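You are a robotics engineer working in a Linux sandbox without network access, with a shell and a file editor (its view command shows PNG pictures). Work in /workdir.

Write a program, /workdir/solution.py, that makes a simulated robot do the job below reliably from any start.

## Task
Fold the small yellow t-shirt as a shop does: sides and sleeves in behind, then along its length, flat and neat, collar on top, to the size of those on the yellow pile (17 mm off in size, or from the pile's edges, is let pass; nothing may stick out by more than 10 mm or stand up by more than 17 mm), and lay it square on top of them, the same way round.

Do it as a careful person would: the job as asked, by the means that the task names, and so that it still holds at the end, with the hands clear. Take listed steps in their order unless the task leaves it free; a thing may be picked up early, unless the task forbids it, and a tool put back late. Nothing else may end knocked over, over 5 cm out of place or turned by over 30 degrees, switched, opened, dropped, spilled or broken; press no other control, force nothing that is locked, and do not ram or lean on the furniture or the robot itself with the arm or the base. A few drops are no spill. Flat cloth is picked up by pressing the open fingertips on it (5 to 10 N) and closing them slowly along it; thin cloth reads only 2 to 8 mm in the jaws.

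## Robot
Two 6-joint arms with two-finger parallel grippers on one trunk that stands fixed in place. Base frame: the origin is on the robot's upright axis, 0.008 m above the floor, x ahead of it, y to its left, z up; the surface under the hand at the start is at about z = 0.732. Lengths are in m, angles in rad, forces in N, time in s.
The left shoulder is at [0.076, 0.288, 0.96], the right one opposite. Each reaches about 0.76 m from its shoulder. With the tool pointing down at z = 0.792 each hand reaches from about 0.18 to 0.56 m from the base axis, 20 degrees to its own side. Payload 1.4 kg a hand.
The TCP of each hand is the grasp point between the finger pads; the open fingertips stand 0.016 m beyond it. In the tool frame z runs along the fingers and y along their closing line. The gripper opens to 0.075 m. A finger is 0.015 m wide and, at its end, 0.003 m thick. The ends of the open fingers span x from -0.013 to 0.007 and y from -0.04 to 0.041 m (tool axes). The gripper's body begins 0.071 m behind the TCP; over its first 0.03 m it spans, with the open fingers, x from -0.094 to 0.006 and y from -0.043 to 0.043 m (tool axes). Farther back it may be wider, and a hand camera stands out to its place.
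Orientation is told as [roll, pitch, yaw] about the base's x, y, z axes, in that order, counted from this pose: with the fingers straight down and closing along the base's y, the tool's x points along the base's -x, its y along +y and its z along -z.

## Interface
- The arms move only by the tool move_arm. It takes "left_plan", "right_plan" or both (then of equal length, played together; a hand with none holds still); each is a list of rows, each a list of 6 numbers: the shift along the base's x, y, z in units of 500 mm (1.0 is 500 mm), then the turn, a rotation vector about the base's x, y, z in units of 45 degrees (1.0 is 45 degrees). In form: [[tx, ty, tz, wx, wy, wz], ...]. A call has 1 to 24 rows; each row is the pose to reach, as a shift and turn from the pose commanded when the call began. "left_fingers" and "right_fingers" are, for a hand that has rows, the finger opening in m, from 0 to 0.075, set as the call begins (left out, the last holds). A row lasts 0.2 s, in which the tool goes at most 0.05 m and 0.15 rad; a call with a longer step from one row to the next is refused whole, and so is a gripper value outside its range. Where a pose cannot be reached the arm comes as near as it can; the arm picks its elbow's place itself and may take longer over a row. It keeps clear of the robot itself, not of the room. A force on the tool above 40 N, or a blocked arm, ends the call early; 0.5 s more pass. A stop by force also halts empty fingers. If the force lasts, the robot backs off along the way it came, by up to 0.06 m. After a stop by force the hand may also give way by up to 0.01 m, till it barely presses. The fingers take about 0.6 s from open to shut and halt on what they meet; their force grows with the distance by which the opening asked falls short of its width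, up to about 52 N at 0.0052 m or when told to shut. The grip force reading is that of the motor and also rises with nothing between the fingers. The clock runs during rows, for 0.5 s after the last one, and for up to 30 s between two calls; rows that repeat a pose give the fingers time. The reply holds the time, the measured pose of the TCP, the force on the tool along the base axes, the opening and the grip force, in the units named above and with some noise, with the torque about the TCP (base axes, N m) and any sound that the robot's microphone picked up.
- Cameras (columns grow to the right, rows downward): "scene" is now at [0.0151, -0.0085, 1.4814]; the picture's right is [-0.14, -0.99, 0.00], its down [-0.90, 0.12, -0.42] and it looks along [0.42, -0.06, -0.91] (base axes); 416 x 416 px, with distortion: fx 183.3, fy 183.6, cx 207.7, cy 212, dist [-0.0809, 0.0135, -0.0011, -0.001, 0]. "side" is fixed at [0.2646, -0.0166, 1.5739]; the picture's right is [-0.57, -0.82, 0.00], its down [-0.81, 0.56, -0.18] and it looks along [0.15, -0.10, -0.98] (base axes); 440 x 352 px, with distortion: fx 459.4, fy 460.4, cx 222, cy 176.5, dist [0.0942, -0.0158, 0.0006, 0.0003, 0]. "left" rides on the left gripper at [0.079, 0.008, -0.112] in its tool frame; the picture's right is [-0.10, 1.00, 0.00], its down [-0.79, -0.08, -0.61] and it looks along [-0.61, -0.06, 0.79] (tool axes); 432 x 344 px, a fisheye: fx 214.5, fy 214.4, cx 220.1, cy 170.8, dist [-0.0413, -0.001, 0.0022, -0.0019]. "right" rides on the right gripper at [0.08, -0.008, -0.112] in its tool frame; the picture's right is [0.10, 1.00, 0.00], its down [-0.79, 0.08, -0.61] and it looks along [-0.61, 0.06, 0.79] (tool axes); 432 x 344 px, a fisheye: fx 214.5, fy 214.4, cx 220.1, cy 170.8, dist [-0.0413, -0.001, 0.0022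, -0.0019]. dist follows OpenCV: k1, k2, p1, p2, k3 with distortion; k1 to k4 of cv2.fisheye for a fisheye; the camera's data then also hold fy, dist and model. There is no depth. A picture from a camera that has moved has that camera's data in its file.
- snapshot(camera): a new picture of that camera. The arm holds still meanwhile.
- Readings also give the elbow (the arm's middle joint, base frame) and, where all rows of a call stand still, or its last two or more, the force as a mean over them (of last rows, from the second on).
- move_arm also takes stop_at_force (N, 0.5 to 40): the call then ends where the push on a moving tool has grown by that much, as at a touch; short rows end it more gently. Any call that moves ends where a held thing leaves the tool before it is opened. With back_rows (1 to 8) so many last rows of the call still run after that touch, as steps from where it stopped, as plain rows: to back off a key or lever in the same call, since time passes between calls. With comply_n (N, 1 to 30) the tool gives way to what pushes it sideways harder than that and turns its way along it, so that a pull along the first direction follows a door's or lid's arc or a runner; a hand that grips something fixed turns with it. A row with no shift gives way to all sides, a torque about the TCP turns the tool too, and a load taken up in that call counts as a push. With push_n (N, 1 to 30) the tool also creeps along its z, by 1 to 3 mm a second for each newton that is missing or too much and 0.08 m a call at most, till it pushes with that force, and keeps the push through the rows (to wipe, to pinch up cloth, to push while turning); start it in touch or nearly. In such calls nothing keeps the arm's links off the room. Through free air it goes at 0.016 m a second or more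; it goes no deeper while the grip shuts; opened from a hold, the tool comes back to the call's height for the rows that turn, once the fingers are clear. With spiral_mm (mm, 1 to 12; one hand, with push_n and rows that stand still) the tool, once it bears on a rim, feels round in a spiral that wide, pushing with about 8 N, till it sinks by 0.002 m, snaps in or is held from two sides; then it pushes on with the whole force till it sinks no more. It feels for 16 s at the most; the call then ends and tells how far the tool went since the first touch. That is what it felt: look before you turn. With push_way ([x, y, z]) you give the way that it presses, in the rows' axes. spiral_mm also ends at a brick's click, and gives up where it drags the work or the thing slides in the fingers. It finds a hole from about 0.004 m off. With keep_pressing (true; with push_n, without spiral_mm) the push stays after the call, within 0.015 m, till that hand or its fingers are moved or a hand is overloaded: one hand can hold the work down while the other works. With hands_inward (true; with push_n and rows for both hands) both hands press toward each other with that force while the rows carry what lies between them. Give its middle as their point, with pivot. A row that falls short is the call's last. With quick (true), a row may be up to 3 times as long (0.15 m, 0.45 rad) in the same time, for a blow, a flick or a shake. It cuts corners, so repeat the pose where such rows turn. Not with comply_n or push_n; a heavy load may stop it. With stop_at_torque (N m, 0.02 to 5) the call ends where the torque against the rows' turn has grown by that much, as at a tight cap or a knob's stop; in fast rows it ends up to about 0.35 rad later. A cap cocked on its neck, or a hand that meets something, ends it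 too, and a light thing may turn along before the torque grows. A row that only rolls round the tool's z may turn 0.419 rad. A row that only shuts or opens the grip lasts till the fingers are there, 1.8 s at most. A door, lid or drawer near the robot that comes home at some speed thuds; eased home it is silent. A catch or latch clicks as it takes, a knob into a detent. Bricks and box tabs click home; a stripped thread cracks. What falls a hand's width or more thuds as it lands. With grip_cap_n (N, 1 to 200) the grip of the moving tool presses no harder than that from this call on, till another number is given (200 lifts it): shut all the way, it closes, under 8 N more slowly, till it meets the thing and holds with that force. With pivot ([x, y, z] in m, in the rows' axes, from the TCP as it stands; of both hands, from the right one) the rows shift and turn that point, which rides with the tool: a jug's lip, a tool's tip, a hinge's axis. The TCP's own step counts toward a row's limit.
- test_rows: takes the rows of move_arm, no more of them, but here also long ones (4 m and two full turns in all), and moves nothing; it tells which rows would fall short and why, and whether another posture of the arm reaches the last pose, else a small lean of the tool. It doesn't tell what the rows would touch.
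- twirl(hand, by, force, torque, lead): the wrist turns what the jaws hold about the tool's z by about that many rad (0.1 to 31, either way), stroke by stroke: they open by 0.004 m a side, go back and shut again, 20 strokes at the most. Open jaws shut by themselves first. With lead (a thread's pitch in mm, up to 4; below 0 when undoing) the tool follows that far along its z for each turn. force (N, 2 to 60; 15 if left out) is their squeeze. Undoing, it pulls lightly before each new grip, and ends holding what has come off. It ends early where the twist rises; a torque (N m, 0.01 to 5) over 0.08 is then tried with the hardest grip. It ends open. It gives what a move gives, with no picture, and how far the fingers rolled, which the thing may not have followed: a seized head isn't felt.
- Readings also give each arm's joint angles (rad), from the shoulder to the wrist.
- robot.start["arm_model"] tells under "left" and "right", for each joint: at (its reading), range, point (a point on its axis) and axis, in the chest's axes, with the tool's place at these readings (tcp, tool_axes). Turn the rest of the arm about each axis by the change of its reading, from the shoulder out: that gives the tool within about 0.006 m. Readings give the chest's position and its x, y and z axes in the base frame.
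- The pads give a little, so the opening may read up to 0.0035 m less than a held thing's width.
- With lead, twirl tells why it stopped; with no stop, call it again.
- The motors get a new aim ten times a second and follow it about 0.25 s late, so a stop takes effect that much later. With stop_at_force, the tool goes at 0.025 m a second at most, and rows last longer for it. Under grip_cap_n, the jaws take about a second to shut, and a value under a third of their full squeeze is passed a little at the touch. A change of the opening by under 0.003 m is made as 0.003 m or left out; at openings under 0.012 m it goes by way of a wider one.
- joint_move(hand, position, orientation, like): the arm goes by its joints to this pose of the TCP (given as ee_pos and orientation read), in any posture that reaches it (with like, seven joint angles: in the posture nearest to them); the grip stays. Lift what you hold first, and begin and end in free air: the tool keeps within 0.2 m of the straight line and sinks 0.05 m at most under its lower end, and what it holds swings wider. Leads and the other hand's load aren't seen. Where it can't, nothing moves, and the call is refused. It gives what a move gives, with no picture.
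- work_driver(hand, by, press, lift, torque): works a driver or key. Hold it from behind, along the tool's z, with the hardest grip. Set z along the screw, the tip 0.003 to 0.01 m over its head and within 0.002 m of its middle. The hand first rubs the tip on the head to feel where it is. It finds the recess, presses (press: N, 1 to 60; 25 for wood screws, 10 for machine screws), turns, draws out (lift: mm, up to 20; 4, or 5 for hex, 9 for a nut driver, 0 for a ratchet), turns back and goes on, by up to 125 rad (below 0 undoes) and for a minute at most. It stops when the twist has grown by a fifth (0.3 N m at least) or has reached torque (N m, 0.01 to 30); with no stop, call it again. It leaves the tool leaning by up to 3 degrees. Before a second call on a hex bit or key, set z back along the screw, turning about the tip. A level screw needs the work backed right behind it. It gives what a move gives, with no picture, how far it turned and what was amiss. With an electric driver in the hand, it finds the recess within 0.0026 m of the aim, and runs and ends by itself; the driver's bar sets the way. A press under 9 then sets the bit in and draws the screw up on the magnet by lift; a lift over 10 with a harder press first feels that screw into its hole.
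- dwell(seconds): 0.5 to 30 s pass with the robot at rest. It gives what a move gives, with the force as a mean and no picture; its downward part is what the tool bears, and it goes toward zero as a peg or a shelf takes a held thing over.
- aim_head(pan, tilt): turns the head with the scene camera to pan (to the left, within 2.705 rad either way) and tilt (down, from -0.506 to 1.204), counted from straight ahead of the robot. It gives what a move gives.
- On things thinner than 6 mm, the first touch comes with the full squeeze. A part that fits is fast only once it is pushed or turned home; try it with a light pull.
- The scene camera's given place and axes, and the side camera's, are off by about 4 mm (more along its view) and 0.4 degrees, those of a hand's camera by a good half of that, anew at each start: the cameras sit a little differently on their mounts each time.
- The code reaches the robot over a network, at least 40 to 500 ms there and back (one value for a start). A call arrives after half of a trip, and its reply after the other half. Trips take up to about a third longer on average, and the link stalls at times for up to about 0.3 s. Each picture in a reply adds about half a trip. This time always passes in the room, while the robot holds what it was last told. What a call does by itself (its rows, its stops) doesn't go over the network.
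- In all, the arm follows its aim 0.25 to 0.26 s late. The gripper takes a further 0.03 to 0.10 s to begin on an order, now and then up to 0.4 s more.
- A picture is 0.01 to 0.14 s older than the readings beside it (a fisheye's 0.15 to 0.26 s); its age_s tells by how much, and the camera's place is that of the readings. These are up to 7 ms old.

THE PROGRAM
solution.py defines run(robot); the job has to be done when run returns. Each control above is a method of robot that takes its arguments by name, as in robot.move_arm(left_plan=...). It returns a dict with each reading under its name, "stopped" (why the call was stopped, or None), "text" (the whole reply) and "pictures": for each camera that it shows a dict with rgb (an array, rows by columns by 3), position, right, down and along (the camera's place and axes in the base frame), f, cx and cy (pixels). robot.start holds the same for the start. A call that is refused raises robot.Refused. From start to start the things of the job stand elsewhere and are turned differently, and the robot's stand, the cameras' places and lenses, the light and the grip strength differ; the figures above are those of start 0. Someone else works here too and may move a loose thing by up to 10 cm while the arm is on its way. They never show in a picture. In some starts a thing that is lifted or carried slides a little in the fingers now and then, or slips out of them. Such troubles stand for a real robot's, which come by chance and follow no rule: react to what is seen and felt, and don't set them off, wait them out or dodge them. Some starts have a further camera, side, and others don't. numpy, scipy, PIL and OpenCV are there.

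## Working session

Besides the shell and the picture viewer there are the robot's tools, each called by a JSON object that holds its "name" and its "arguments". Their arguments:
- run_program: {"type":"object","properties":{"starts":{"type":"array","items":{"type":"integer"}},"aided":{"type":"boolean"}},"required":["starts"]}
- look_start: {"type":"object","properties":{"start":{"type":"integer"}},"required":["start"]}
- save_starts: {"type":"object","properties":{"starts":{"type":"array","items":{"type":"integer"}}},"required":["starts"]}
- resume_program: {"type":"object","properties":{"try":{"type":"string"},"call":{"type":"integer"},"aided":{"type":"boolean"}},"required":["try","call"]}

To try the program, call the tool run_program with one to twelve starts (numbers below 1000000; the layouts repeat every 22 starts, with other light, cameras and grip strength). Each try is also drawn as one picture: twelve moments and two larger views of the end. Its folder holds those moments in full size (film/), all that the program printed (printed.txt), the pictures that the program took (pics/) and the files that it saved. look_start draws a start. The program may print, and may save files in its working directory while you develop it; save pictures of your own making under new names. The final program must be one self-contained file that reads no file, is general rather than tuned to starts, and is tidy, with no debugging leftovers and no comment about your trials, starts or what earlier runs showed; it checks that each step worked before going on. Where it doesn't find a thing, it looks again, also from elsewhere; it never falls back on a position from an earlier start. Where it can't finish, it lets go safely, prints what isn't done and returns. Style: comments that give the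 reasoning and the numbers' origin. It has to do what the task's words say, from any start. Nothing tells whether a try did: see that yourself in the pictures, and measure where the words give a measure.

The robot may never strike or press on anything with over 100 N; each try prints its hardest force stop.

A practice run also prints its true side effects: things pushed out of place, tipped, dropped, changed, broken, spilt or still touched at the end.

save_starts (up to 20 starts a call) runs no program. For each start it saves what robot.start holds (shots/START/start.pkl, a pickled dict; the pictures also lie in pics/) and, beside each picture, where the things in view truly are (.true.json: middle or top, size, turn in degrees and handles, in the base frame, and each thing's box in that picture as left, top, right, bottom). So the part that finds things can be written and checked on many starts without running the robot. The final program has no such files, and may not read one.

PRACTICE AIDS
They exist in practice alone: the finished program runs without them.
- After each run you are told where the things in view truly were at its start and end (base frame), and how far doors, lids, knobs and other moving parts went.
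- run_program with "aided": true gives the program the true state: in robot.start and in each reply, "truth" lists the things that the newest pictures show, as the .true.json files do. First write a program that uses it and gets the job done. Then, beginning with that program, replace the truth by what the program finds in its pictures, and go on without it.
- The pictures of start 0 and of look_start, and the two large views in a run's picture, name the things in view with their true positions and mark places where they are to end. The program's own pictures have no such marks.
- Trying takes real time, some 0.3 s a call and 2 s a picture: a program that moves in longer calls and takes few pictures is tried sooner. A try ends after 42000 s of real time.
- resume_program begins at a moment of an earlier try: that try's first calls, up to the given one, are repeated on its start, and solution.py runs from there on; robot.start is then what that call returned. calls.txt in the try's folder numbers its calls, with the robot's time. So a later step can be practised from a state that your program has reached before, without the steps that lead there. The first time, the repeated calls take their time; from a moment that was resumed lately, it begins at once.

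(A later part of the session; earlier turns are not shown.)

```bash
cd /workdir; cat src/c_rig.py src/d_cal.py
```

```text
# ---------------------------------------------------------------------------
# Moving the arms
# ---------------------------------------------------------------------------

OPEN = 0.075
# Swung out to the sides, the arms hide neither the shirt nor the pile from the head.
PARK = {"left": np.array([1.15, 0.15, 1.65, 1.3, 0.0, 0.0]), "right": np.array([-1.45, 0.15, 1.65, 1.3, 0.0, 0.0])}
# The robot refuses poses that bring a hand near the beam that carries its arms. Fitted to test_rows'
# answers, to 5 mm: the beam's middle and half sizes, and the hand as balls (tool x, y, z, radius)
# for the camera, the motor, the two finger roots and the two fingertips.
BEAM_MIDDLE, BEAM_HALF = np.array([0.0, 0.0, 0.824]), np.array([0.147, 0.424, 0.033])
HAND_BALLS = np.array([[0.085, 0.0, -0.12, 0.03], [-0.08, 0.0, -0.072, 0.06],
                       [-0.005, 0.028, -0.061, 0.033], [-0.005, -0.028, -0.061, 0.033],
                       [-0.004, 0.016, -0.006, 0.031], [-0.004, -0.016, -0.006, 0.031]])


def aim(yaw, pitch=0.0, lean=0.0):
    """Tool axes with the camera behind and the jaws closing across the heading yaw.

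    pitch swings the fingers from straight down toward that heading, lean toward its left.
    """
    return rot_z(yaw) @ rot_x(lean) @ rot_y(-pitch) @ DOWN


class Rig:
    """The robot, moved by true fingertip poses (position, tool axes)."""

    def __init__(self, robot):
        self.robot, self.reply, self.cal = robot, robot.start, Calibration()
        self.asked, self.pile, self.facing = {}, None, None
        self.resync()

    def reading(self, hand):
        turn = Rotation.from_euler("xyz", self.reply[hand + "_orientation"]).as_matrix()
        return np.array(self.reply[hand + "_ee_pos"], float), turn @ DOWN

    def gap(self, hand):
        return self.reply[hand + "_finger_gap"]

    def resync(self, hands=HANDS):
        """Rows count from the commanded pose, which stops and pushing change; at rest in free air it is the reading."""
        self.asked.update({hand: self.reading(hand) for hand in hands})

    def tip(self, hand):
        tcp, axes = self.cal.true_pose(hand, *self.reading(hand))
        return tcp + axes @ TIP, axes

    def look(self, camera="scene"):
        view = View(self.robot.snapshot(camera=camera)["pictures"][camera])
        view.pose = self.cal.camera_pose(camera, view, self.reading(camera) if camera in HANDS else None)
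        return view

    def face(self, point):
        """Turn the head to a point; the head is 0.74 m above the table."""
        self.facing, tilt = point, np.arctan2(0.74, np.hypot(point[0], point[1]))
        self.reply = self.robot.aim_head(pan=float(np.arctan2(point[1], point[0])), tilt=float(min(tilt, 1.2)))

    def rows(self, hand, poses):
        (tcp, axes), turn, rows = self.asked[hand], np.zeros(3), []
        for p, a in poses:
            # Past half a turn, the rotation vector has to go on growing instead of jumping to the short way round.
            short = rot_vector(a @ axes.T)
            turn = min((short, short - 2 * np.pi * unit(short)), key=lambda v: np.linalg.norm(v - turn))
            rows.append(np.append((p - tcp) / 0.5, turn / (np.pi / 4)).tolist())
        return rows

    def rehearse(self, path):
        """Have the robot check a list of {hand: pose}; it also knows about its trunk and the other arm."""
        call = {}
        for hand in path[0]:
            poses = [self.cal.command(hand, *path[k][hand]) for k in np.linspace(0, len(path) - 1, 18).astype(int)]
            way = np.linspace(inverse(hand, *self.asked[hand])[0], inverse(hand, *poses[0])[0], 8)[1:-1]
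            call[hand + "_plan"] = self.rows(hand, [forward(hand, q)[1:] for q in way] + poses)
        answer = self.robot.test_rows(**call)["text"]
        if "short by" in answer:
            NOTE("rehearsal", answer[:100])
            raise Trouble(answer)

    def play(self, paths, fingers=None, **options):
        """Run lists of commanded TCP poses, 24 rows to a call. Returns why it stopped, or None."""
        count = max(map(len, paths.values()))
        for first in range(0, count, 24):
            call = dict(options)
            for hand, path in paths.items():
                call[hand + "_plan"] = self.rows(hand, (path + path[-1:] * (count - len(path)))[first:first + 24])
                if fingers is not None and first == 0:
                    call[hand + "_fingers"] = float(fingers)
            self.reply = self.robot.move_arm(**call)
            self.asked.update({hand: path[:first + 24][-1] for hand, path in paths.items()})
            # A row that falls short also ends the call, but is told under a name of its own.
            short = [f"{key}: {value}" for key, value in self.reply.items()
                     if key != "text" and isinstance(value, str) and "short by" in value]
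            if self.reply["stopped"] or short:
                self.resync(paths)
                return self.reply["stopped"] or short[0]
        return None

    def follow(self, path, step=0.02, spin=0.14, fingers=None, rest=0, **options):
        """Lead the fingertips through a list of {hand: pose}, at most step metres and spin radians to a row."""
        corners = {hand: [self.asked[hand]] + [self.cal.command(hand, *poses[hand]) for poses in path]
                   for hand in path[0]}
        rows = {hand: [] for hand in corners}
        for k in range(len(path)):
            legs = {hand: (c[k + 1][0] - c[k][0], rot_vector(c[k + 1][1] @ c[k][1].T)) for hand, c in corners.items()}
            count = 1 + int(max(max(np.linalg.norm(shift) / step, np.linalg.norm(turn) / spin)
                                for shift, turn in legs.values()))
            for hand, (shift, turn) in legs.items():
                tcp, axes = corners[hand][k]
                rows[hand] += [(tcp + s * shift, rot(s * turn) @ axes) for s in np.arange(1, count + 1) / count]
        return self.play({hand: r + r[-1:] * rest for hand, r in rows.items()}, fingers, **options)

    def go(self, goals, **options):
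        return self.follow([goals], **options)

    def stay(self, hands, rows=1, fingers=None, **options):
        return self.play({hand: [self.asked[hand]] * rows for hand in hands}, fingers, **options)

    def progress(self, path):
        """The index of the {hand: pose} that the hands are nearest to."""
        def miss(hand, tip, axes):
            return np.linalg.norm(tip - self.tip(hand)[0]) + 0.1 * np.linalg.norm(axes - self.tip(hand)[1])

        return int(np.argmin([sum(miss(hand, *pose) for hand, pose in poses.items()) for poses in path]))

    def room(self, hand, tip, axes, clear=0.015):
        """How far a pose is from the joints' limits, the beam, the table and the pile; all above 0 if it will do."""
        tcp, asked = self.cal.command(hand, tip, axes)
        beam = box_distance(tcp + HAND_BALLS[:, :3] @ asked.T - BEAM_MIDDLE, BEAM_HALF) - HAND_BALLS[:, 3]
        # Of the hand's bulk only the camera comes low.
        camera = tip + axes @ (HAND_BALLS[0, :3] - TIP)
        low = camera[2] - self.cal.table
        if self.pile:
            low = min(low, box_distance(self.pile.local(camera) + 0.05 * UP, [0.12, 0.1, 0.05]))
        return np.concatenate([inverse(hand, tcp, asked)[1] - 0.1, 10 * (beam - 0.005),
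                               [10 * (low - HAND_BALLS[0, 3] - clear)]])

    def ease(self, hand, tip, angles, give, clear=0.015):
        """The pose nearest to aim(*angles) that the arm can take; each angle may be off by its give."""
        def axes(x):
            return aim(*(angles + x * give))

        def room(x):
            return self.room(hand, tip, axes(x), clear)

        x = np.zeros(3)
        if room(x).min() < 0 and distance(hand, tip) < 0.78:
            x = minimize(lambda x: x @ x, x, method="SLSQP", bounds=[(-1, 1)] * 3,
                         constraints={"type": "ineq", "fun": room}, options={"maxiter": 25}).x
        if room(x).min() < -0.005:
            raise Trouble(f"the {hand} hand can't reach {tip.round(2)}")
        return tip, axes(x)

    def swing(self, goals, fingers=None):
        """Go through free air to these joint angles, evenly in all joints, so that no limit is met on the way."""
        starts = {hand: inverse(hand, *self.asked[hand])[0] for hand in goals}
        for count in range(1, 80):
            paths = {hand: [forward(hand, q)[1:] for q in np.linspace(starts[hand], goal, count + 1)]
                     for hand, goal in goals.items()}
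            if all(np.linalg.norm(b[0] - a[0]) < 0.045 and np.linalg.norm(rot_vector(b[1] @ a[1].T)) < 0.14
                   for path in paths.values() for a, b in zip(path, path[1:])):
                break
        stopped = self.play({hand: path[1:] + path[-1:] for hand, path in paths.items()}, fingers)
        if stopped:
            raise Trouble("an arm was stopped on its way: " + stopped)

    def travel(self, goals, fingers=None):
        self.swing({hand: inverse(hand, *self.cal.command(hand, *pose))[0] for hand, pose in goals.items()}, fingers)

    def park(self, hands=HANDS):
        away = [hand for hand in hands if np.linalg.norm(self.asked[hand][0] - forward(hand, PARK[hand])[1]) > 0.02]
        if away:
            self.swing({hand: PARK[hand] for hand in away})


# ---------------------------------------------------------------------------
# Finding the shirt and the pile
# ---------------------------------------------------------------------------

# Where the head looks for things, in this order: ahead, then to both sides.
GLANCES = [(0.45, 0.0), (0.4, -0.3), (0.4, 0.3), (0.2, -0.5), (0.2, 0.5)]
# Swing from the shirt's bearing, reach, height, pitch, lean and roll: spread over the poses of the work.
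CALIBRATION_POSES = [(0.2, 0.40, 0.20, 0.15, 0.0, 0.0), (0.4, 0.52, 0.11, 0.45, 0.1, 0.6),
                     (0.3, 0.33, 0.11, 0.1, -0.3, 1.1), (0.0, 0.42, 0.10, 0.1, 0.2, 0.2),
                     (0.0, 0.58, 0.12, 0.55, 0.1, -0.4), (-0.45, 0.47, 0.11, 0.1, 0.1, -1.1),
                     (-0.3, 0.30, 0.11, 0.45, 0.2, -1.0), (0.1, 0.26, 0.15, 0.4, -0.1, 0.0)]
# How far a hand's yaw, pitch and lean may be off where the arm can't take the pose asked.
FREE = np.array([0.5, 0.8, 1.3])        # in the air
LOOSE = np.array([0.6, 0.6, 0.5])       # with cloth in the jaws
LEVEL = np.array([0.4, 0.6, 0.01])      # at a pinch, where both fingertips must touch
EXACT = np.array([0.02, 0.75, 0.02])    # sliding cloth, which turns with the hand
STEADY = np.array([0.15, 0.06, 0.08])   # aiming the hand's camera


def first_plan(planner, options):
    """The plan for the first option that the arms can carry out."""
    trouble = Trouble("there is no room to work in")
    for option in options:
        try:
            return planner(option)
        except Trouble as why:
            trouble = why
    raise trouble


def find_flat_shirt(rig):
    for glance in GLANCES:
        rig.face(glance)
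        view = rig.look()
        guess = search(view, PATTERN, Frame(0.2, 0.0, rig.cal.table, 0.0), CLOTH_EDGE, 0.7, np.pi, 0.008)
        # Before calibration the table may seem 2 cm nearer or farther, so the shape is judged at a free size.
        if fit_outline(view, PATTERN, guess, CLOTH_EDGE, height_known=False)[1] > 0.5:
            return fit_outline(view, PATTERN, guess, CLOTH_EDGE)[0]
    raise Trouble("no flat yellow shirt was found")


def calibrate(rig):
    """Find the flat shirt and use it to calibrate the cameras and arms. Returns its frame."""
    def shoot(camera):
        view = rig.look(camera)
        reading = rig.reading(camera) if camera in HANDS else None
        edges = cal.match(view, shirt)
        if edges is not None:
            shots.append((camera, view, reading, edges))
            if reading:
                cal.note_fingertips(camera, view, reading)
        return view

    for _ in range(3):
        cal = rig.cal = Calibration()
        shirt = find_flat_shirt(rig)
        middle, shots = shirt.at(0.23, 0.0), []
        for aside in (-0.45, 0.25, -0.1):
            rig.face(middle + [0.0, aside, 0.0])
            before = shoot("scene")
        for hand in HANDS:
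            side = SIDE[hand]
            for k, (swing, reach, height, pitch, lean, roll) in enumerate(CALIBRATION_POSES):
                arm = Frame(*shoulder(hand)[:2], cal.table, bearing(hand, middle) + side * swing)
                axes = aim(arm.yaw, pitch, side * lean) @ rot_z(side * roll)
                # A pose too close to the beam is taken farther out, or not at all.
                tips = [tip for tip in arm.at(reach + np.array([0.0, 0.04, 0.08]), 0.0, height)
                        if rig.room(hand, tip, axes).min() > -0.05]
                if tips:
                    rig.travel({hand: (tips[0], axes)})
                    shoot(hand)
                if k == 0:      # the first pose is high; the low ones need the arm's worst error known
                    shirt = cal.solve(shots, shirt)[0]
            rig.park([hand])
        shirt, misfit = cal.solve(shots, shirt)
        cameras, before.pose = [shot[0] for shot in shots], cal.camera_pose("scene", before, None)
        if misfit < 1.0 and min(map(cameras.count, HANDS)) >= 4 and not disturbed(before, rig.look(), cal.table):
            return shirt
    raise Trouble("the cameras and arms could not be calibrated")


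def look_from_above(rig, thing):
    """A hand camera's picture from straight over a folded shirt, which shows its outline and not its sides."""
    def plan(option):
        back, hand, heading = option
        # So placed, the camera has the shirt's width just between the fingers and the picture's rim.
        # That stays so if, for want of reach, the hand is swung back about the shirt's near end.
        end = Frame(*thing.origin, wrap(2 * thing.yaw) / 2).moved(-0.115, 0.0)
        tip = end.at(*rot_y(-back) @ [0.155, 0.02 * heading, 0.215])
        return {hand: rig.ease(hand, tip, (end.yaw + heading * np.pi / 2, -0.03, -(0.4 + back) * heading), STEADY)}

    goal = first_plan(plan, [(back, hand, heading * SIDE[hand]) for back in np.arange(0.0, 0.9, 0.15)
                             for hand in by_nearness(thing.origin) for heading in (1, -1)])
    rig.travel(goal, fingers=OPEN)
    view = rig.look(*goal)
    view.warmth[:] = 1.0        # nothing hides the cloth from here: all that isn't yellow lies beyond its edge
    rig.park()
    return view


def fit_pile(view, guess):
    """The top shirt's frame and the share of its outline seen. Its size in the picture tells its height."""
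    places = [search(view, FOLDED, guess.moved(0, 0, k * np.pi / 2), PILE_EDGE, 0.12, 0.8, 0.004) for k in range(4)]
    fits = [fit_outline(view, FOLDED, place, PILE_EDGE, (16, 8, 4), height_known=False) for place in places]
    return max(fits, key=lambda fit: fit[1])


def find_pile(rig):
    """Find the pile with the head, near where it was if that is known, and measure it from above."""
    facing, tries = rig.facing, [(rig.pile.origin, 0.12)] if rig.pile else []
    for spot, span in tries + [(glance, 0.4) for glance in GLANCES[1:]]:
        rig.face(spot)
        # From the head the pile's top and sides are one patch, which is centred at about half its height.
        guess = search(rig.look(), FOLDED, Frame(*spot[:2], rig.cal.table, 0.0), 0.02, span, np.pi / 2, 0.008)
        guess = guess.moved(0, 0, w=0.04)
        try:
            pile, share = fit_pile(look_from_above(rig, guess), guess)
        except Trouble:
            continue
        NOTE("pile", share * 100, (rig.pile.local(pile.origin) if rig.pile else pile.origin) * 1e3, np.degrees(pile.yaw))
        if share > 0.78 and 0.015 < pile.origin[2] - rig.cal.table < 0.1:
            rig.pile = pile
            rig.face(facing)
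            return
    raise Trouble("the yellow pile was not found")


def look_for(rig, spot, locate):
    """locate(view, span) on a picture from the head; failing that, with the head turned and over a wider span."""
    def attempt(aside):
        if aside is not None:
            rig.face(spot + [0.0, aside, 0.0])
        view = rig.look()
        # Between the pile's rim and its print, no table should show.
        if np.mean(view.classes(rig.pile.at(*outline_points(0.8 * FOLDED)[0].T, PILE_EDGE)) < 0) > 0.2:
            print("The pile has been moved; looking for it again.")
            find_pile(rig)
            view = rig.look()
        return locate(view, 0.15 if aside is None else 0.22)

    return first_plan(attempt, (None, 0.0, 0.25, -0.25))
```

```bash
cd /workdir; cat src/e_hand.py src/f_fold.py
```

```text
# ---------------------------------------------------------------------------
# Handling cloth
# ---------------------------------------------------------------------------

TRIES = 6
PRESS = {"push_n": 5, "push_way": [0, 0, -1]}       # with the joints' friction that makes 7 to 10 N
SHOVE = {"push_n": 4, "push_way": [0, 0, -1]}
SWIFT = {"step": 0.14, "spin": 0.42, "quick": True}     # one row for each pose of a path
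# Under friction the soft joints trail their command, and two slanted hands slip toward each other, by this much.
SHOVE_LAG, SHOVE_SPREAD = 0.008, 0.009
# From a shoulder: how far the arm is still bent enough to press, how far it carries cloth, and how far out
# the middle of a folded shirt may lie if the fingers press on its near side.
PRESS_REACH, CARRY_REACH, SLIDE_REACH = 0.63, 0.675, 0.73


def holding(rig, hands, least=0.0008):
    """Two layers of this cloth read 1.5 mm in the jaws, empty jaws 0."""
    return all(rig.gap(hand) > least for hand in hands)


def rise(rig, goals):
    """Lift the hands after a press. That has lowered their command, to about 8 mm under what they bore on."""
    def note_height(under):
        for hand in goals:
            tcp, axes = rig.asked[hand]
            rig.asked[hand] = np.append(tcp[:2], rig.reading(hand)[0][2] - under), axes

    note_height(0.008)
    rig.go(goals, step=0.015)
    note_height(0.0)


def approach(rig, view, over, opening):
    """Bring the hands over the cloth; False if things no longer lie as in the picture that was planned on."""
    rig.travel(over, fingers=opening)
    if disturbed(view, rig.look(), rig.cal.table):
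        print("Something has been moved; looking again.")
        rig.park()
        return False
    return True


def pinch(rig, over, down, lifted, opening, least=0.0013):
    """Press the open fingertips on the cloth, close them and lift it a little.

    Returns the heights at which the hands bore on it; None, with the arms parked, if they got no hold.
    """
    rig.go(down)
    rig.stay(down, 5, **PRESS)
    rig.stay(down, 3, fingers=0.0, **PRESS)
    heights = np.array([rig.tip(hand)[0][2] - rig.cal.table for hand in down])
    NOTE("gap", *[rig.gap(h) * 1e3 for h in down], heights * 1e3)
    if holding(rig, down, least):
        rise(rig, lifted)
        if holding(rig, down, least):
            return heights
    print("A pinch missed; looking again.")
    rig.stay(down, fingers=opening)
    rise(rig, over)
    rig.park()
    return None


def carry(rig, path, **options):
    """Follow a path with cloth in the jaws; False if it was stopped or the cloth has slipped out."""
    stopped = rig.follow(path, **options)
    if stopped or not holding(rig, path[0]):
        print("Carrying the cloth failed:", stopped or "the jaws are empty")
        return False
    return True


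def release(rig, poses, way, opening=0.022):
    """Pinched cloth stands up as a pleat, so the fingers open only a little and wipe it flat, out over its edge.

    poses(way, up) gives the hands' poses so far along that wipe and so far above it.
    """
    path = first_plan(lambda way: [poses(way, 0.0), poses(way, 0.03)], np.linspace(way, 0.0, 4))
    rig.stay(path[0], fingers=opening)
    rig.follow(path, step=0.012)


def raised(rig, hands):
    """The hands' poses 7 cm straight above where they are."""
    goals = {}
    for hand in hands:
        tip, axes = rig.tip(hand)
        yaw, lean, dip = Rotation.from_matrix(axes @ DOWN).as_euler("ZXY")
        goals[hand] = rig.ease(hand, tip + 0.07 * UP, (yaw, -dip, lean), FREE)
    return goals


def let_go(rig, hands):
    """Open the jaws where they are, which is never more than a hand's width up, and park the arms."""
    rig.stay(hands, 2, fingers=0.04)
    rig.go(raised(rig, hands))
    rig.park()


def pile_distance(rig, frame, outline):
    return box_distance(rig.pile.local(frame.at(*outline_points(outline, 0.02)[0].T))[:, :2], [0.105, 0.09]).min()


def overhang_gauge(view, table):
    """A function that tells how far points lie beyond what this picture shows of the table and the cloth on it."""
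    grid = Frame(0, -1.0, table, 0).at(0.005 * np.arange(220)[:, None], 0.005 * np.arange(360))
    seen = view.classes(grid)
    cloth = cv2.morphologyEx(np.uint8(seen == 1), cv2.MORPH_CLOSE, np.ones((15, 15)))      # with its print
    unknown = np.uint8(seen == 0) & (1 - cv2.dilate(cloth, np.ones((5, 5))))
    beyond = 0.005 * cv2.distanceTransform(unknown, cv2.DIST_L2, 3)
    return lambda points: View.sample(beyond, points[:, 1::-1] / 0.005 + [200, 0], 1.0).max()


def plan_shove(rig, start, goal, spots):
    """Steps (frame, poses) that slide cloth to a goal under fingertips at spots {hand: (u, v, heading, pitch)}."""
    def poses(frame, height, give, spread=0.0):
        return {hand: rig.ease(hand, frame.at(u, v + SIDE[hand] * spread * pitch, height),
                               (frame.yaw + heading, pitch, 0.0), give)
                for hand, (u, v, heading, pitch) in spots.items()}

    shift, turn = (goal.origin - start.origin) * [1, 1, 0], goal.yaw - start.yaw
    shift, count = shift + SHOVE_LAG * unit(shift), 6 + int(abs(turn) / 0.12)
    frames = [Frame(*(start.origin + s * shift), start.yaw + s * turn) for s in np.linspace(0, 1, count)]
    # The last step is tried first, since it is the likeliest to be out of reach.
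    steps = [(frame, poses(frame, 0.015, EXACT, SHOVE_SPREAD * (frame is not frames[0]))) for frame in frames[::-1]]
    steps = [(start, poses(start, 0.08, LOOSE))] + steps[::-1]
    rig.rehearse([step[1] for step in steps])
    return steps


def shove(rig, view, steps):
    """Cloth grips the fingertips and itself better than the table, so under a light press it slides as one piece.

    Returns the frame that the hands have got it to.
    """
    frames, (over, down, *path) = zip(*steps)
    if not approach(rig, view, over, OPEN):
        return frames[0]
    stopped = rig.go(down) or rig.stay(down, 7, **SHOVE) or rig.follow(path, step=0.015, rest=1, **SHOVE)
    if stopped:
        print("Sliding the shirt ended early:", stopped)
    reached = rig.progress([over, down] + path)
    rise(rig, raised(rig, down))
    rig.park()
    return frames[reached]


def bring_within_reach(rig, view, shirt, outline, reach, overhang):
    """Slide the shirt with both hands, no farther than needed, to where reach(frame) raises no Trouble.

    Returns its new frame, or None if the shirt can stay. overhang is how far it may leave the bare table.
    """
    def plan(place):
        if pile_distance(rig, place, outline) < 0.02:
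            raise Trouble("the pile is in the way")
        for u, v in ((0.0, 0.0), (0.015, 0.01), (0.015, -0.01)):        # a shove may fall short by so much
            reach(place.moved(u, v))
        ways = [unit(shirt.local(place.at(0.22, 0.0))[:2] - [0.22, 0.0]), (-1.0, 0.0)]
        return first_plan(lambda spots: plan_shove(rig, shirt, place, spots),
                          [stance(middle, *way) for way in ways for middle in (0.22, 0.19, 0.25, 0.16)])

    def stance(middle, du, dv):
        # Cloth wrinkles where it is pushed or left to trail far, so the hands stand abreast, ahead of its middle.
        # They lean in from the sides, so that they fit next to each other. No fingertip may be beyond the hem:
        # on the bare table it would jam.
        return {hand: (max(0.075, middle + 0.06 * du + 0.11 * side * dv),
                       outline[0, 1] * (0.3 * dv + 0.7 * side * abs(du)), -side * np.pi / 2, 0.65)
                for hand, side in SIDE.items()}

    def cost(place):
        points = place.at(*rim.T)
        return np.linalg.norm(points - shirt.at(*rim.T), axis=1).max() + 3 * max(0.0, beyond(points) - overhang)

    try:
        reach(shirt)
        return None
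    except Trouble:
        rim, beyond = outline_points(outline, 0.03)[0], overhang_gauge(view, rig.cal.table)
    places = [shirt.moved(u, v, turn) for u in np.arange(-0.24, 0.11, 0.01) for v in np.arange(-0.24, 0.25, 0.02)
              for turn in (0.0, -shirt.yaw / 2, -shirt.yaw)]
    steps = first_plan(plan, sorted(places, key=cost))
    NOTE("shove", shirt.local(steps[-1][0].origin)[:2] * 1e3, np.degrees(steps[-1][0].yaw - shirt.yaw), steps[-1][0].origin[:2] * 1e3)
    return shove(rig, view, steps)


# ---------------------------------------------------------------------------
# Folding the sides in
# ---------------------------------------------------------------------------

# side is +1 for the left of the shirt's frame and -1 for its right. Places (u, v) are written for the left.
SLEEVE_SLANT = 0.55                 # how far the pattern's sleeve points from straight out toward the hem
CUFF = np.array([0.309, 0.244])     # held at this point of the cuff, shoulder and side are drawn equally taut
CUFF_OPENING = 0.04
CUFF_END_HEADING = -0.5             # turned so, the cuff lies down without a twist
# The cuff goes to its mirror image across CREASE. The fold's roll and the pinch use up cloth, so the folded
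# edge ends about 3 mm inside that line once it lies flat, at half the pile's width.
CREASE = 0.0933
# Below the sleeves the edge is to lie a little farther in, so that the upper half will hide it.
LOWER_EDGE = 0.084
SIDE_TOLERANCE = 0.014  # so much too far out on both sides, the width is still let pass
TURNED_OVER = 0.127     # where the cloth ends inside this, a dropped sleeve has turned over onto the back
LEFT_PART = PATTERN[:13]                                # from the left hem corner up to and round the collar
HALF_OPEN = np.vstack([LEFT_PART, STRIP[-2:]])          # with only the right side folded in
SLEEVES = {1: PATTERN[1:7], -1: PATTERN[-7:-1]}         # between the armpit and the shoulder seam


def sleeve_end(view, shirt, side):
    """How far out from the shirt's middle the cloth reaches, on the line that the cuff is carried along."""
    vs = np.arange(0.07, CUFF[1] - 0.012, 0.002)
    # Within three pixels of the cuff, the fitted pattern tells its place better than this one line does.
    return np.append(vs[view.classes(shirt.at(CUFF[0], side * vs, CLOTH_EDGE)) < 0], CUFF[1])[0]


def side_excess(view, shirt, side):
    """How much too far out a side's edge lies, at the hem and at the chest; nothing while it is hidden."""
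    edge = view.trace(shirt, *[(0.02, side * 0.1), (0.25, side * 0.1)][::side], 0.005, 0.08)
    return side * np.polyval(fit_line(*edge.T), [0.02, 0.25]) - LOWER_EDGE if len(edge) >= 15 else np.zeros(2)


def sleeve_pose(rig, hand, shirt, side, place, height, share, give):
    """The pose that holds the cuff at a place, when this share of its way is done."""
    heading = shirt.yaw + side * (SLEEVE_SLANT + (CUFF_END_HEADING - SLEEVE_SLANT) * share)
    # The hand slants forward for reach; over the cloth its camera has to stay higher than over the table.
    return {hand: rig.ease(hand, shirt.at(place[0], side * place[1], height),
                           (heading, 0.45 + 0.1 * share, side * 0.15 * share), give, 0.015 + 0.022 * share)}


def sleeve_hand(rig, shirt, side):
    """The hand that reaches both the cuff and the place where it is to lie."""
    def check(hand):
        if (distance(hand, shirt.at(0.32, side * 0.23)) > PRESS_REACH
                or distance(hand, shirt.at(0.34, -side * 0.035)) > CARRY_REACH):
            raise Trouble("a sleeve is out of reach")
        sleeve_pose(rig, hand, shirt, side, (0.32, 0.23), 0.008, 0, LEVEL)
        sleeve_pose(rig, hand, shirt, side, (0.335, -0.085), 0.016, 1, LOOSE)
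        return hand

    return first_plan(check, by_nearness([0, side]))


def sight_cuff(view, shirt, side):
    """Where a hand's camera sees the cuff of a flat sleeve, as a shift (u, v) from where the head saw it.

    At far reach or with the wrist much bent, the calibration can leave a hand a centimetre off.
    It would then pinch only one layer, which leaves the shoulder too wide.
    """
    seen, share = fit_outline(view, SLEEVES[side], shirt, CLOTH_EDGE, (30, 12, 6), height_known=False)
    shift = shirt.local(seen.at(CUFF[0], side * CUFF[1]))[:2] * [1, side] - CUFF
    NOTE("sight", shift * 1e3, share * 100)
    return shift if share > 0.3 and np.linalg.norm(shift) < 0.02 else np.zeros(2)


def carry_cuff(rig, view, shirt, outline, side):
    """Carry one cuff low over the back, which rolls that whole side over. Returns the shirt's frame."""
    def pose(*where):
        return sleeve_pose(rig, hand, shirt, side, *where)

    # One fingertip comes down 5 mm beyond the cuff, so that the pinch takes both of the sleeve's layers.
    hand, out, begun, shift = sleeve_hand(rig, shirt, side), sleeve_end(view, shirt, side), 0.0, np.zeros(2)
    grip = (CUFF[0], out) + (CUFF_OPENING / 2 - 0.005) * np.array([np.sin(SLEEVE_SLANT), -np.cos(SLEEVE_SLANT)])
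    if out < TURNED_OVER:   # dropped on the way: both fingertips go on the sleeve, so as not to take the back with it
        grip, begun = (CUFF[0] + 0.01, out - 0.045), 0.55
    over = pose(grip, 0.07, begun, FREE)
    if not approach(rig, view, over, CUFF_OPENING):
        return shirt
    if out == CUFF[1]:
        rig.go(pose(grip, 0.02, 0.0, LEVEL), rest=1)
        shift = sight_cuff(rig.look(hand), shirt, side)
    down, lifted = pose(grip + shift, 0.008, begun, LEVEL), pose(grip + shift, 0.02, begun, LOOSE)
    touch = pinch(rig, over, down, lifted, CUFF_OPENING)
    if touch is None:
        return shirt
    # The height of the touch corrects that of the carry; the second cuff has to clear the first.
    low = np.clip(touch[0], 0.0005, 0.0125) + (0.0115 if side < 0 else 0.0175)
    shirt = fit_outline(rig.look(), outline, shirt, CLOTH_EDGE)[0]      # closing the jaws draws the shirt along
    held = shirt.local(rig.tip(hand)[0])[:2] * [1, side] - shift
    NOTE("pinched", side, hand[0], round(rig.gap(hand) * 1e3, 1), out * 1e3, held * 1e3)
    if begun:
        held[1] = 2 * (out + 0.006) - held[1]       # where that spot lay on the flat shirt
    arc = []
    for share in np.linspace(begun + 0.15, 1, 12):
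        way = (1 - np.cos(np.pi * share)) / 2
        # A bow toward the hem keeps the side slack while it turns over; the pull at the end straightens it.
        end = held + [np.interp(way, [0, 0.35, 0.65, 0.9], [0, -0.02, -0.01, 0.013]), 2 * (CREASE - held[1]) * way]
        arc.append(pose(end, low + 0.04 * np.sin(np.pi * share), share, LOOSE))
    if carry(rig, arc, step=0.045):
        before = np.inf
        for _ in range(TRIES):
            hem, chest = side_excess(rig.look(), shirt, side)
            NOTE("edge", np.array([hem, chest]) * 1e3)
            if not 0.003 < max(hem, chest) < before - 0.002:    # a pull that gains nothing drags the whole shirt
                break
            before = max(hem, chest)
            # Taking the cuff farther across draws the edge in at the chest; toward the collar, at the hem.
            across = np.clip(1.2 * chest - 0.15 * hem, 0.0, 0.015)
            end = end + [np.clip(0.6 * hem + 0.25 * across, 0.0, 0.015), -across]
            carry(rig, [pose(end, low, 1, FREE)])
        outward = np.array([np.sin(CUFF_END_HEADING), -np.cos(CUFF_END_HEADING)])
        release(rig, lambda way, up: pose(end + way * outward, low + up, 1, LOOSE), 0.04)
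        rig.go(pose(end, low + 0.08, 1, FREE), step=0.03)
        rig.park()
    else:
        let_go(rig, [hand])
    return shirt


def fold_side(rig, shirt, side):
    """Fold one side in, the right one first, until the picture shows it done. Returns the shirt's frame."""
    def locate(view, span):
        places = [search(view, shape, shirt, CLOTH_EDGE, span) for shape in (before, after)]
        frame, share = max((fit_outline(view, outline, place, CLOTH_EDGE) for place in places), key=lambda fit: fit[1])
        NOTE("share", share * 100)
        if share < 0.2:
            raise Trouble("the shirt can't be made out")
        return frame, view

    def reach(place):
        for each in {side, 1}:
            sleeve_hand(rig, place, each)

    before, after, outline = (PATTERN, HALF_OPEN, PATTERN) if side < 0 else (HALF_OPEN, STRIP, LEFT_PART)
    for _ in range(TRIES):
        TAG("side" + "2" * (side > 0), shirt)
        shirt, view = look_for(rig, shirt.at(0.23, 0.0), locate)
        NOTE("check", sleeve_end(view, shirt, side) * 1e3, side_excess(view, shirt, side) * 1e3)
        if max(sleeve_end(view, shirt, side) - CREASE, *side_excess(view, shirt, side)) < SIDE_TOLERANCE:
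            return shirt
        moved = bring_within_reach(rig, view, shirt, before, reach, 0.0)
        if side > 0:    # the edge that is folded already helps to follow the shirt, with the shape that it really has
            folded = view.trace(shirt, (0.41, -0.09), (0.01, -0.09), CLOTH_EDGE)[::6]
            outline = np.vstack([LEFT_PART, folded, folded[-1:] * [0, 1]])
        shirt = moved or carry_cuff(rig, view, shirt, outline, side)
    raise Trouble("a side could not be folded in")


# ---------------------------------------------------------------------------
# Folding along the length
# ---------------------------------------------------------------------------

LENGTH = 0.228          # from the fold to the collar's points; drawing it onto the pile shortens it by 5 mm
LOWER_HALF = 0.168      # from the hem to the fold, which gives that length; the roll and the collar take the rest
SHOULDER_OPENING = 0.044
# The hands slant in from the sides, where there is room for them. Their heading goes from the first to the second
# of these: the arms need the one to reach the shoulders and the other to keep clear of their beam at the hem.
SHOULDER_HEADINGS = (0.9, 1.9)
# Where the shoulders are let go, from the hem's middle. Being drawn onto the pile will shift the upper half
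# by a centimetre on the lower one, so it is laid off by that much the other way.
SHOULDER_GOAL = np.array([-0.026, -0.009])
HELD_UP = 0.07          # higher than this, the folded sleeves would drop out
ARCH = 0.05


def find_strip(view, guess, span):
    """The shirt with both sides folded in, in a frame that puts its neck where the pattern has it."""
    strip = Piece(view, search(view, STRIP, guess, 0.008, span), 0.0, 0.445, 0.008)
    neck = strip.far[abs(strip.far[:, 1]) < 0.022, 0]
    if len(neck) < 3:
        raise Trouble("the collar can't be made out")
    strip = Piece(view, strip.frame.moved(np.median(neck) - NECK - 0.001, 0.0), 0.0, 0.445, 0.008)
    NOTE("strip", strip.widths * 1e3, *[SIDE[h] * 1e3 * np.interp([0.02, 0.12, 0.22, 0.32, 0.40], *strip.sides[h][::int(SIDE[h])].T) for h in HANDS])
    return strip


def find_hem(view, guess):
    """The frame of the strip's lower half, which lies flat while the shoulders are held up."""
    sides = [view.trace(guess, *[(0.015, side * 0.088), (0.2, side * 0.088)][::side], 0.008) for side in (1, -1)]
    frame = guess
    if min(map(len, sides)) > 20:
        slope, offset = np.mean([fit_line(*edge.T) for edge in sides], axis=0)
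        frame = guess.moved(0.0, offset, np.arctan(slope))
    hem = view.trace(frame, (0.0, -0.07), (0.0, 0.07), 0.005)
    if len(hem) > 8:
        frame = frame.moved(np.median(hem[:, 0]), 0.0)
    NOTE("hem", list(map(len, sides)), len(hem), guess.local(frame.origin)[:2] * 1e3, np.degrees(frame.yaw - guess.yaw))
    return frame


def shoulder_poses(rig, middle, v, heights, share, give):
    """Both hands' poses, v to either side of a frame's origin, when this share of their way is done."""
    heading = np.interp(share, (0.0, 0.5), SHOULDER_HEADINGS)
    return {hand: rig.ease(hand, middle.at(0.0, SIDE[hand] * v, height),
                           (middle.yaw - SIDE[hand] * heading, 0.65, 0.0), give)
            for hand, height in zip(HANDS, heights + np.zeros(2))}


def shoulder_arc(rig, start, goal, v, low):
    """From where the shoulders are held up, in a flat arch to where they are let go."""
    arc, (u, aside, _) = [], goal.local(start.origin)
    for share in np.linspace(0, 1, 12):
        over = (1 - np.cos(np.pi * share)) / 2
        askew = max(0.0, 1 - 2 * over)          # halfway, the hands are in line with the lower half
        middle = goal.moved(u * (1 - over), askew * aside, askew * (start.yaw - goal.yaw))
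        height = HELD_UP * (1 - share) + low * share + ARCH * np.sin(np.pi * share)
        arc.append(shoulder_poses(rig, middle, v, height, 0.1 + 0.9 * over, FREE if share < 0.5 else LOOSE))
    return arc


def carry_shoulders(rig, strip):
    """Lay the upper half back over the lower one, which brings the front up.

    Returns the folded shirt's frame, or None if the strip still lies open.
    """
    # The far fingertips come down on the shoulder seams, 2 cm in from the sides.
    frame, v = strip.frame, strip.widths[1] / 2 - 0.021
    seam = np.interp([v, -v], *strip.far[::-1, ::-1].T).clip(0.41, 0.436).mean()
    grip = frame.moved(seam - SHOULDER_OPENING / 2 * np.sin(SHOULDER_HEADINGS[0]), 0.0)
    over, down, lifted = (shoulder_poses(rig, grip, *where)
                          for where in ((v + 0.02, 0.07, 0, FREE), (v, 0.012, 0, LEVEL), (v, 0.025, 0.05, LOOSE)))
    if not approach(rig, strip.view, over, SHOULDER_OPENING):
        return None
    touch = pinch(rig, over, down, lifted, SHOULDER_OPENING)
    if touch is None:
        return None
    low = 0.023 + touch.clip(0.003, 0.011)
    # A pull straightens the strip, and brings its hem onto the table, into sight and away from the beam.
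    us = np.arange(-0.05, 0.12, 0.005)
    beside = frame.at(us[:, None], [-0.11, 0.11])
    hidden = ((strip.view.classes(beside) == 0) | (beside[..., 0] < BEAM_HALF[0] + 0.075)).any(1)
    pull = np.clip(max(us[hidden], default=-0.1) + 0.03, 0.01, 0.08)
    NOTE("shoulders", seam * 1e3, "pull", pull * 1e3, frame.origin[:2] * 1e3)
    pull, lift = first_plan(lambda way: (way, [
        shoulder_poses(rig, grip.moved(way * s, 0.0), v, HELD_UP * (0.4 + 0.6 * s), 0.1 * s, FREE)
        for s in (0.3, 0.6, 1.0)]), pull - np.array([0.0, 0.01, 0.02]))
    # Lifting also draws the hem along, by 0.4 of the height.
    held, frame, slack = grip.moved(pull, 0.0), frame.moved(pull + 0.4 * HELD_UP, 0.0), 0.0
    while carry(rig, lift, step=0.04):
        frame = find_hem(rig.look(), frame)
        goal = frame.moved(*SHOULDER_GOAL).moved(slack, 0.0)
        arc = shoulder_arc(rig, held, goal, v, low)
        if not carry(rig, arc[1:], **SWIFT):
            done = rig.progress(arc)
            if done < 9 and any(holding(rig, [hand]) for hand in HANDS):
                rig.follow(arc[done::-1])       # the hand that still holds takes the upper half back
                break
            rig.follow(arc[done:])
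        TAG("cend", frame.moved(0.305, 0, np.pi))
        fold = rig.look().trace(frame, (LOWER_HALF, 0.06), (LOWER_HALF, -0.06), 0.02, 0.06)[:, 0]
        excess = LOWER_HALF - np.median(fold) if len(fold) > 8 else 0.0
        NOTE("fold", len(fold), excess * 1e3, HEM(frame))
        if excess > 0.012 and not slack and holding(rig, HANDS):
            print("The upper half came out too long; laying it over again.")
            lift, slack = arc[-2::-1], 2 * excess
            continue
        outward = np.array([-np.sin(SHOULDER_HEADINGS[1]), -np.cos(SHOULDER_HEADINGS[1])])
        release(rig, lambda way, up: shoulder_poses(rig, goal.moved(way * outward[0], 0.0), v + way * outward[1],
                                                    low + up, 1, LOOSE), 0.03)
        rig.go(shoulder_poses(rig, goal.moved(0.04, 0.0), v + 0.03, 0.13, 1, FREE), step=0.03)
        rig.park()
        return frame.moved(LOWER_HALF - LENGTH / 2, 0.0, np.pi)
    rig.go(shoulder_poses(rig, held, v, low, 0.1, FREE))
    let_go(rig, HANDS)
    return None


def fold_length(rig, frame):
    def reach(place):
        if max(distance(hand, place.at(0.422, 0.07 * SIDE[hand])) for hand in HANDS) > PRESS_REACH:
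            raise Trouble("a shoulder is out of reach")
        if place.origin[0] < BEAM_HALF[0] + 0.013:
            raise Trouble("the hem lies under the arms' beam")
        shoulder_poses(rig, place.moved(0.422, 0.0), 0.07, 0.012, 0, LEVEL)

    for _ in range(TRIES):
        TAG("strip", frame)
        strip = look_for(rig, frame.at(0.23, 0.0), lambda view, span: find_strip(view, frame, span))
        TAG("len", strip.frame)
        frame = bring_within_reach(rig, strip.view, strip.frame, STRIP, reach, 0.02)
        if frame is None:
            frame, packet = strip.frame, carry_shoulders(rig, strip)
            if packet:
                return packet
    raise Trouble("the shoulders could not be laid over")
```

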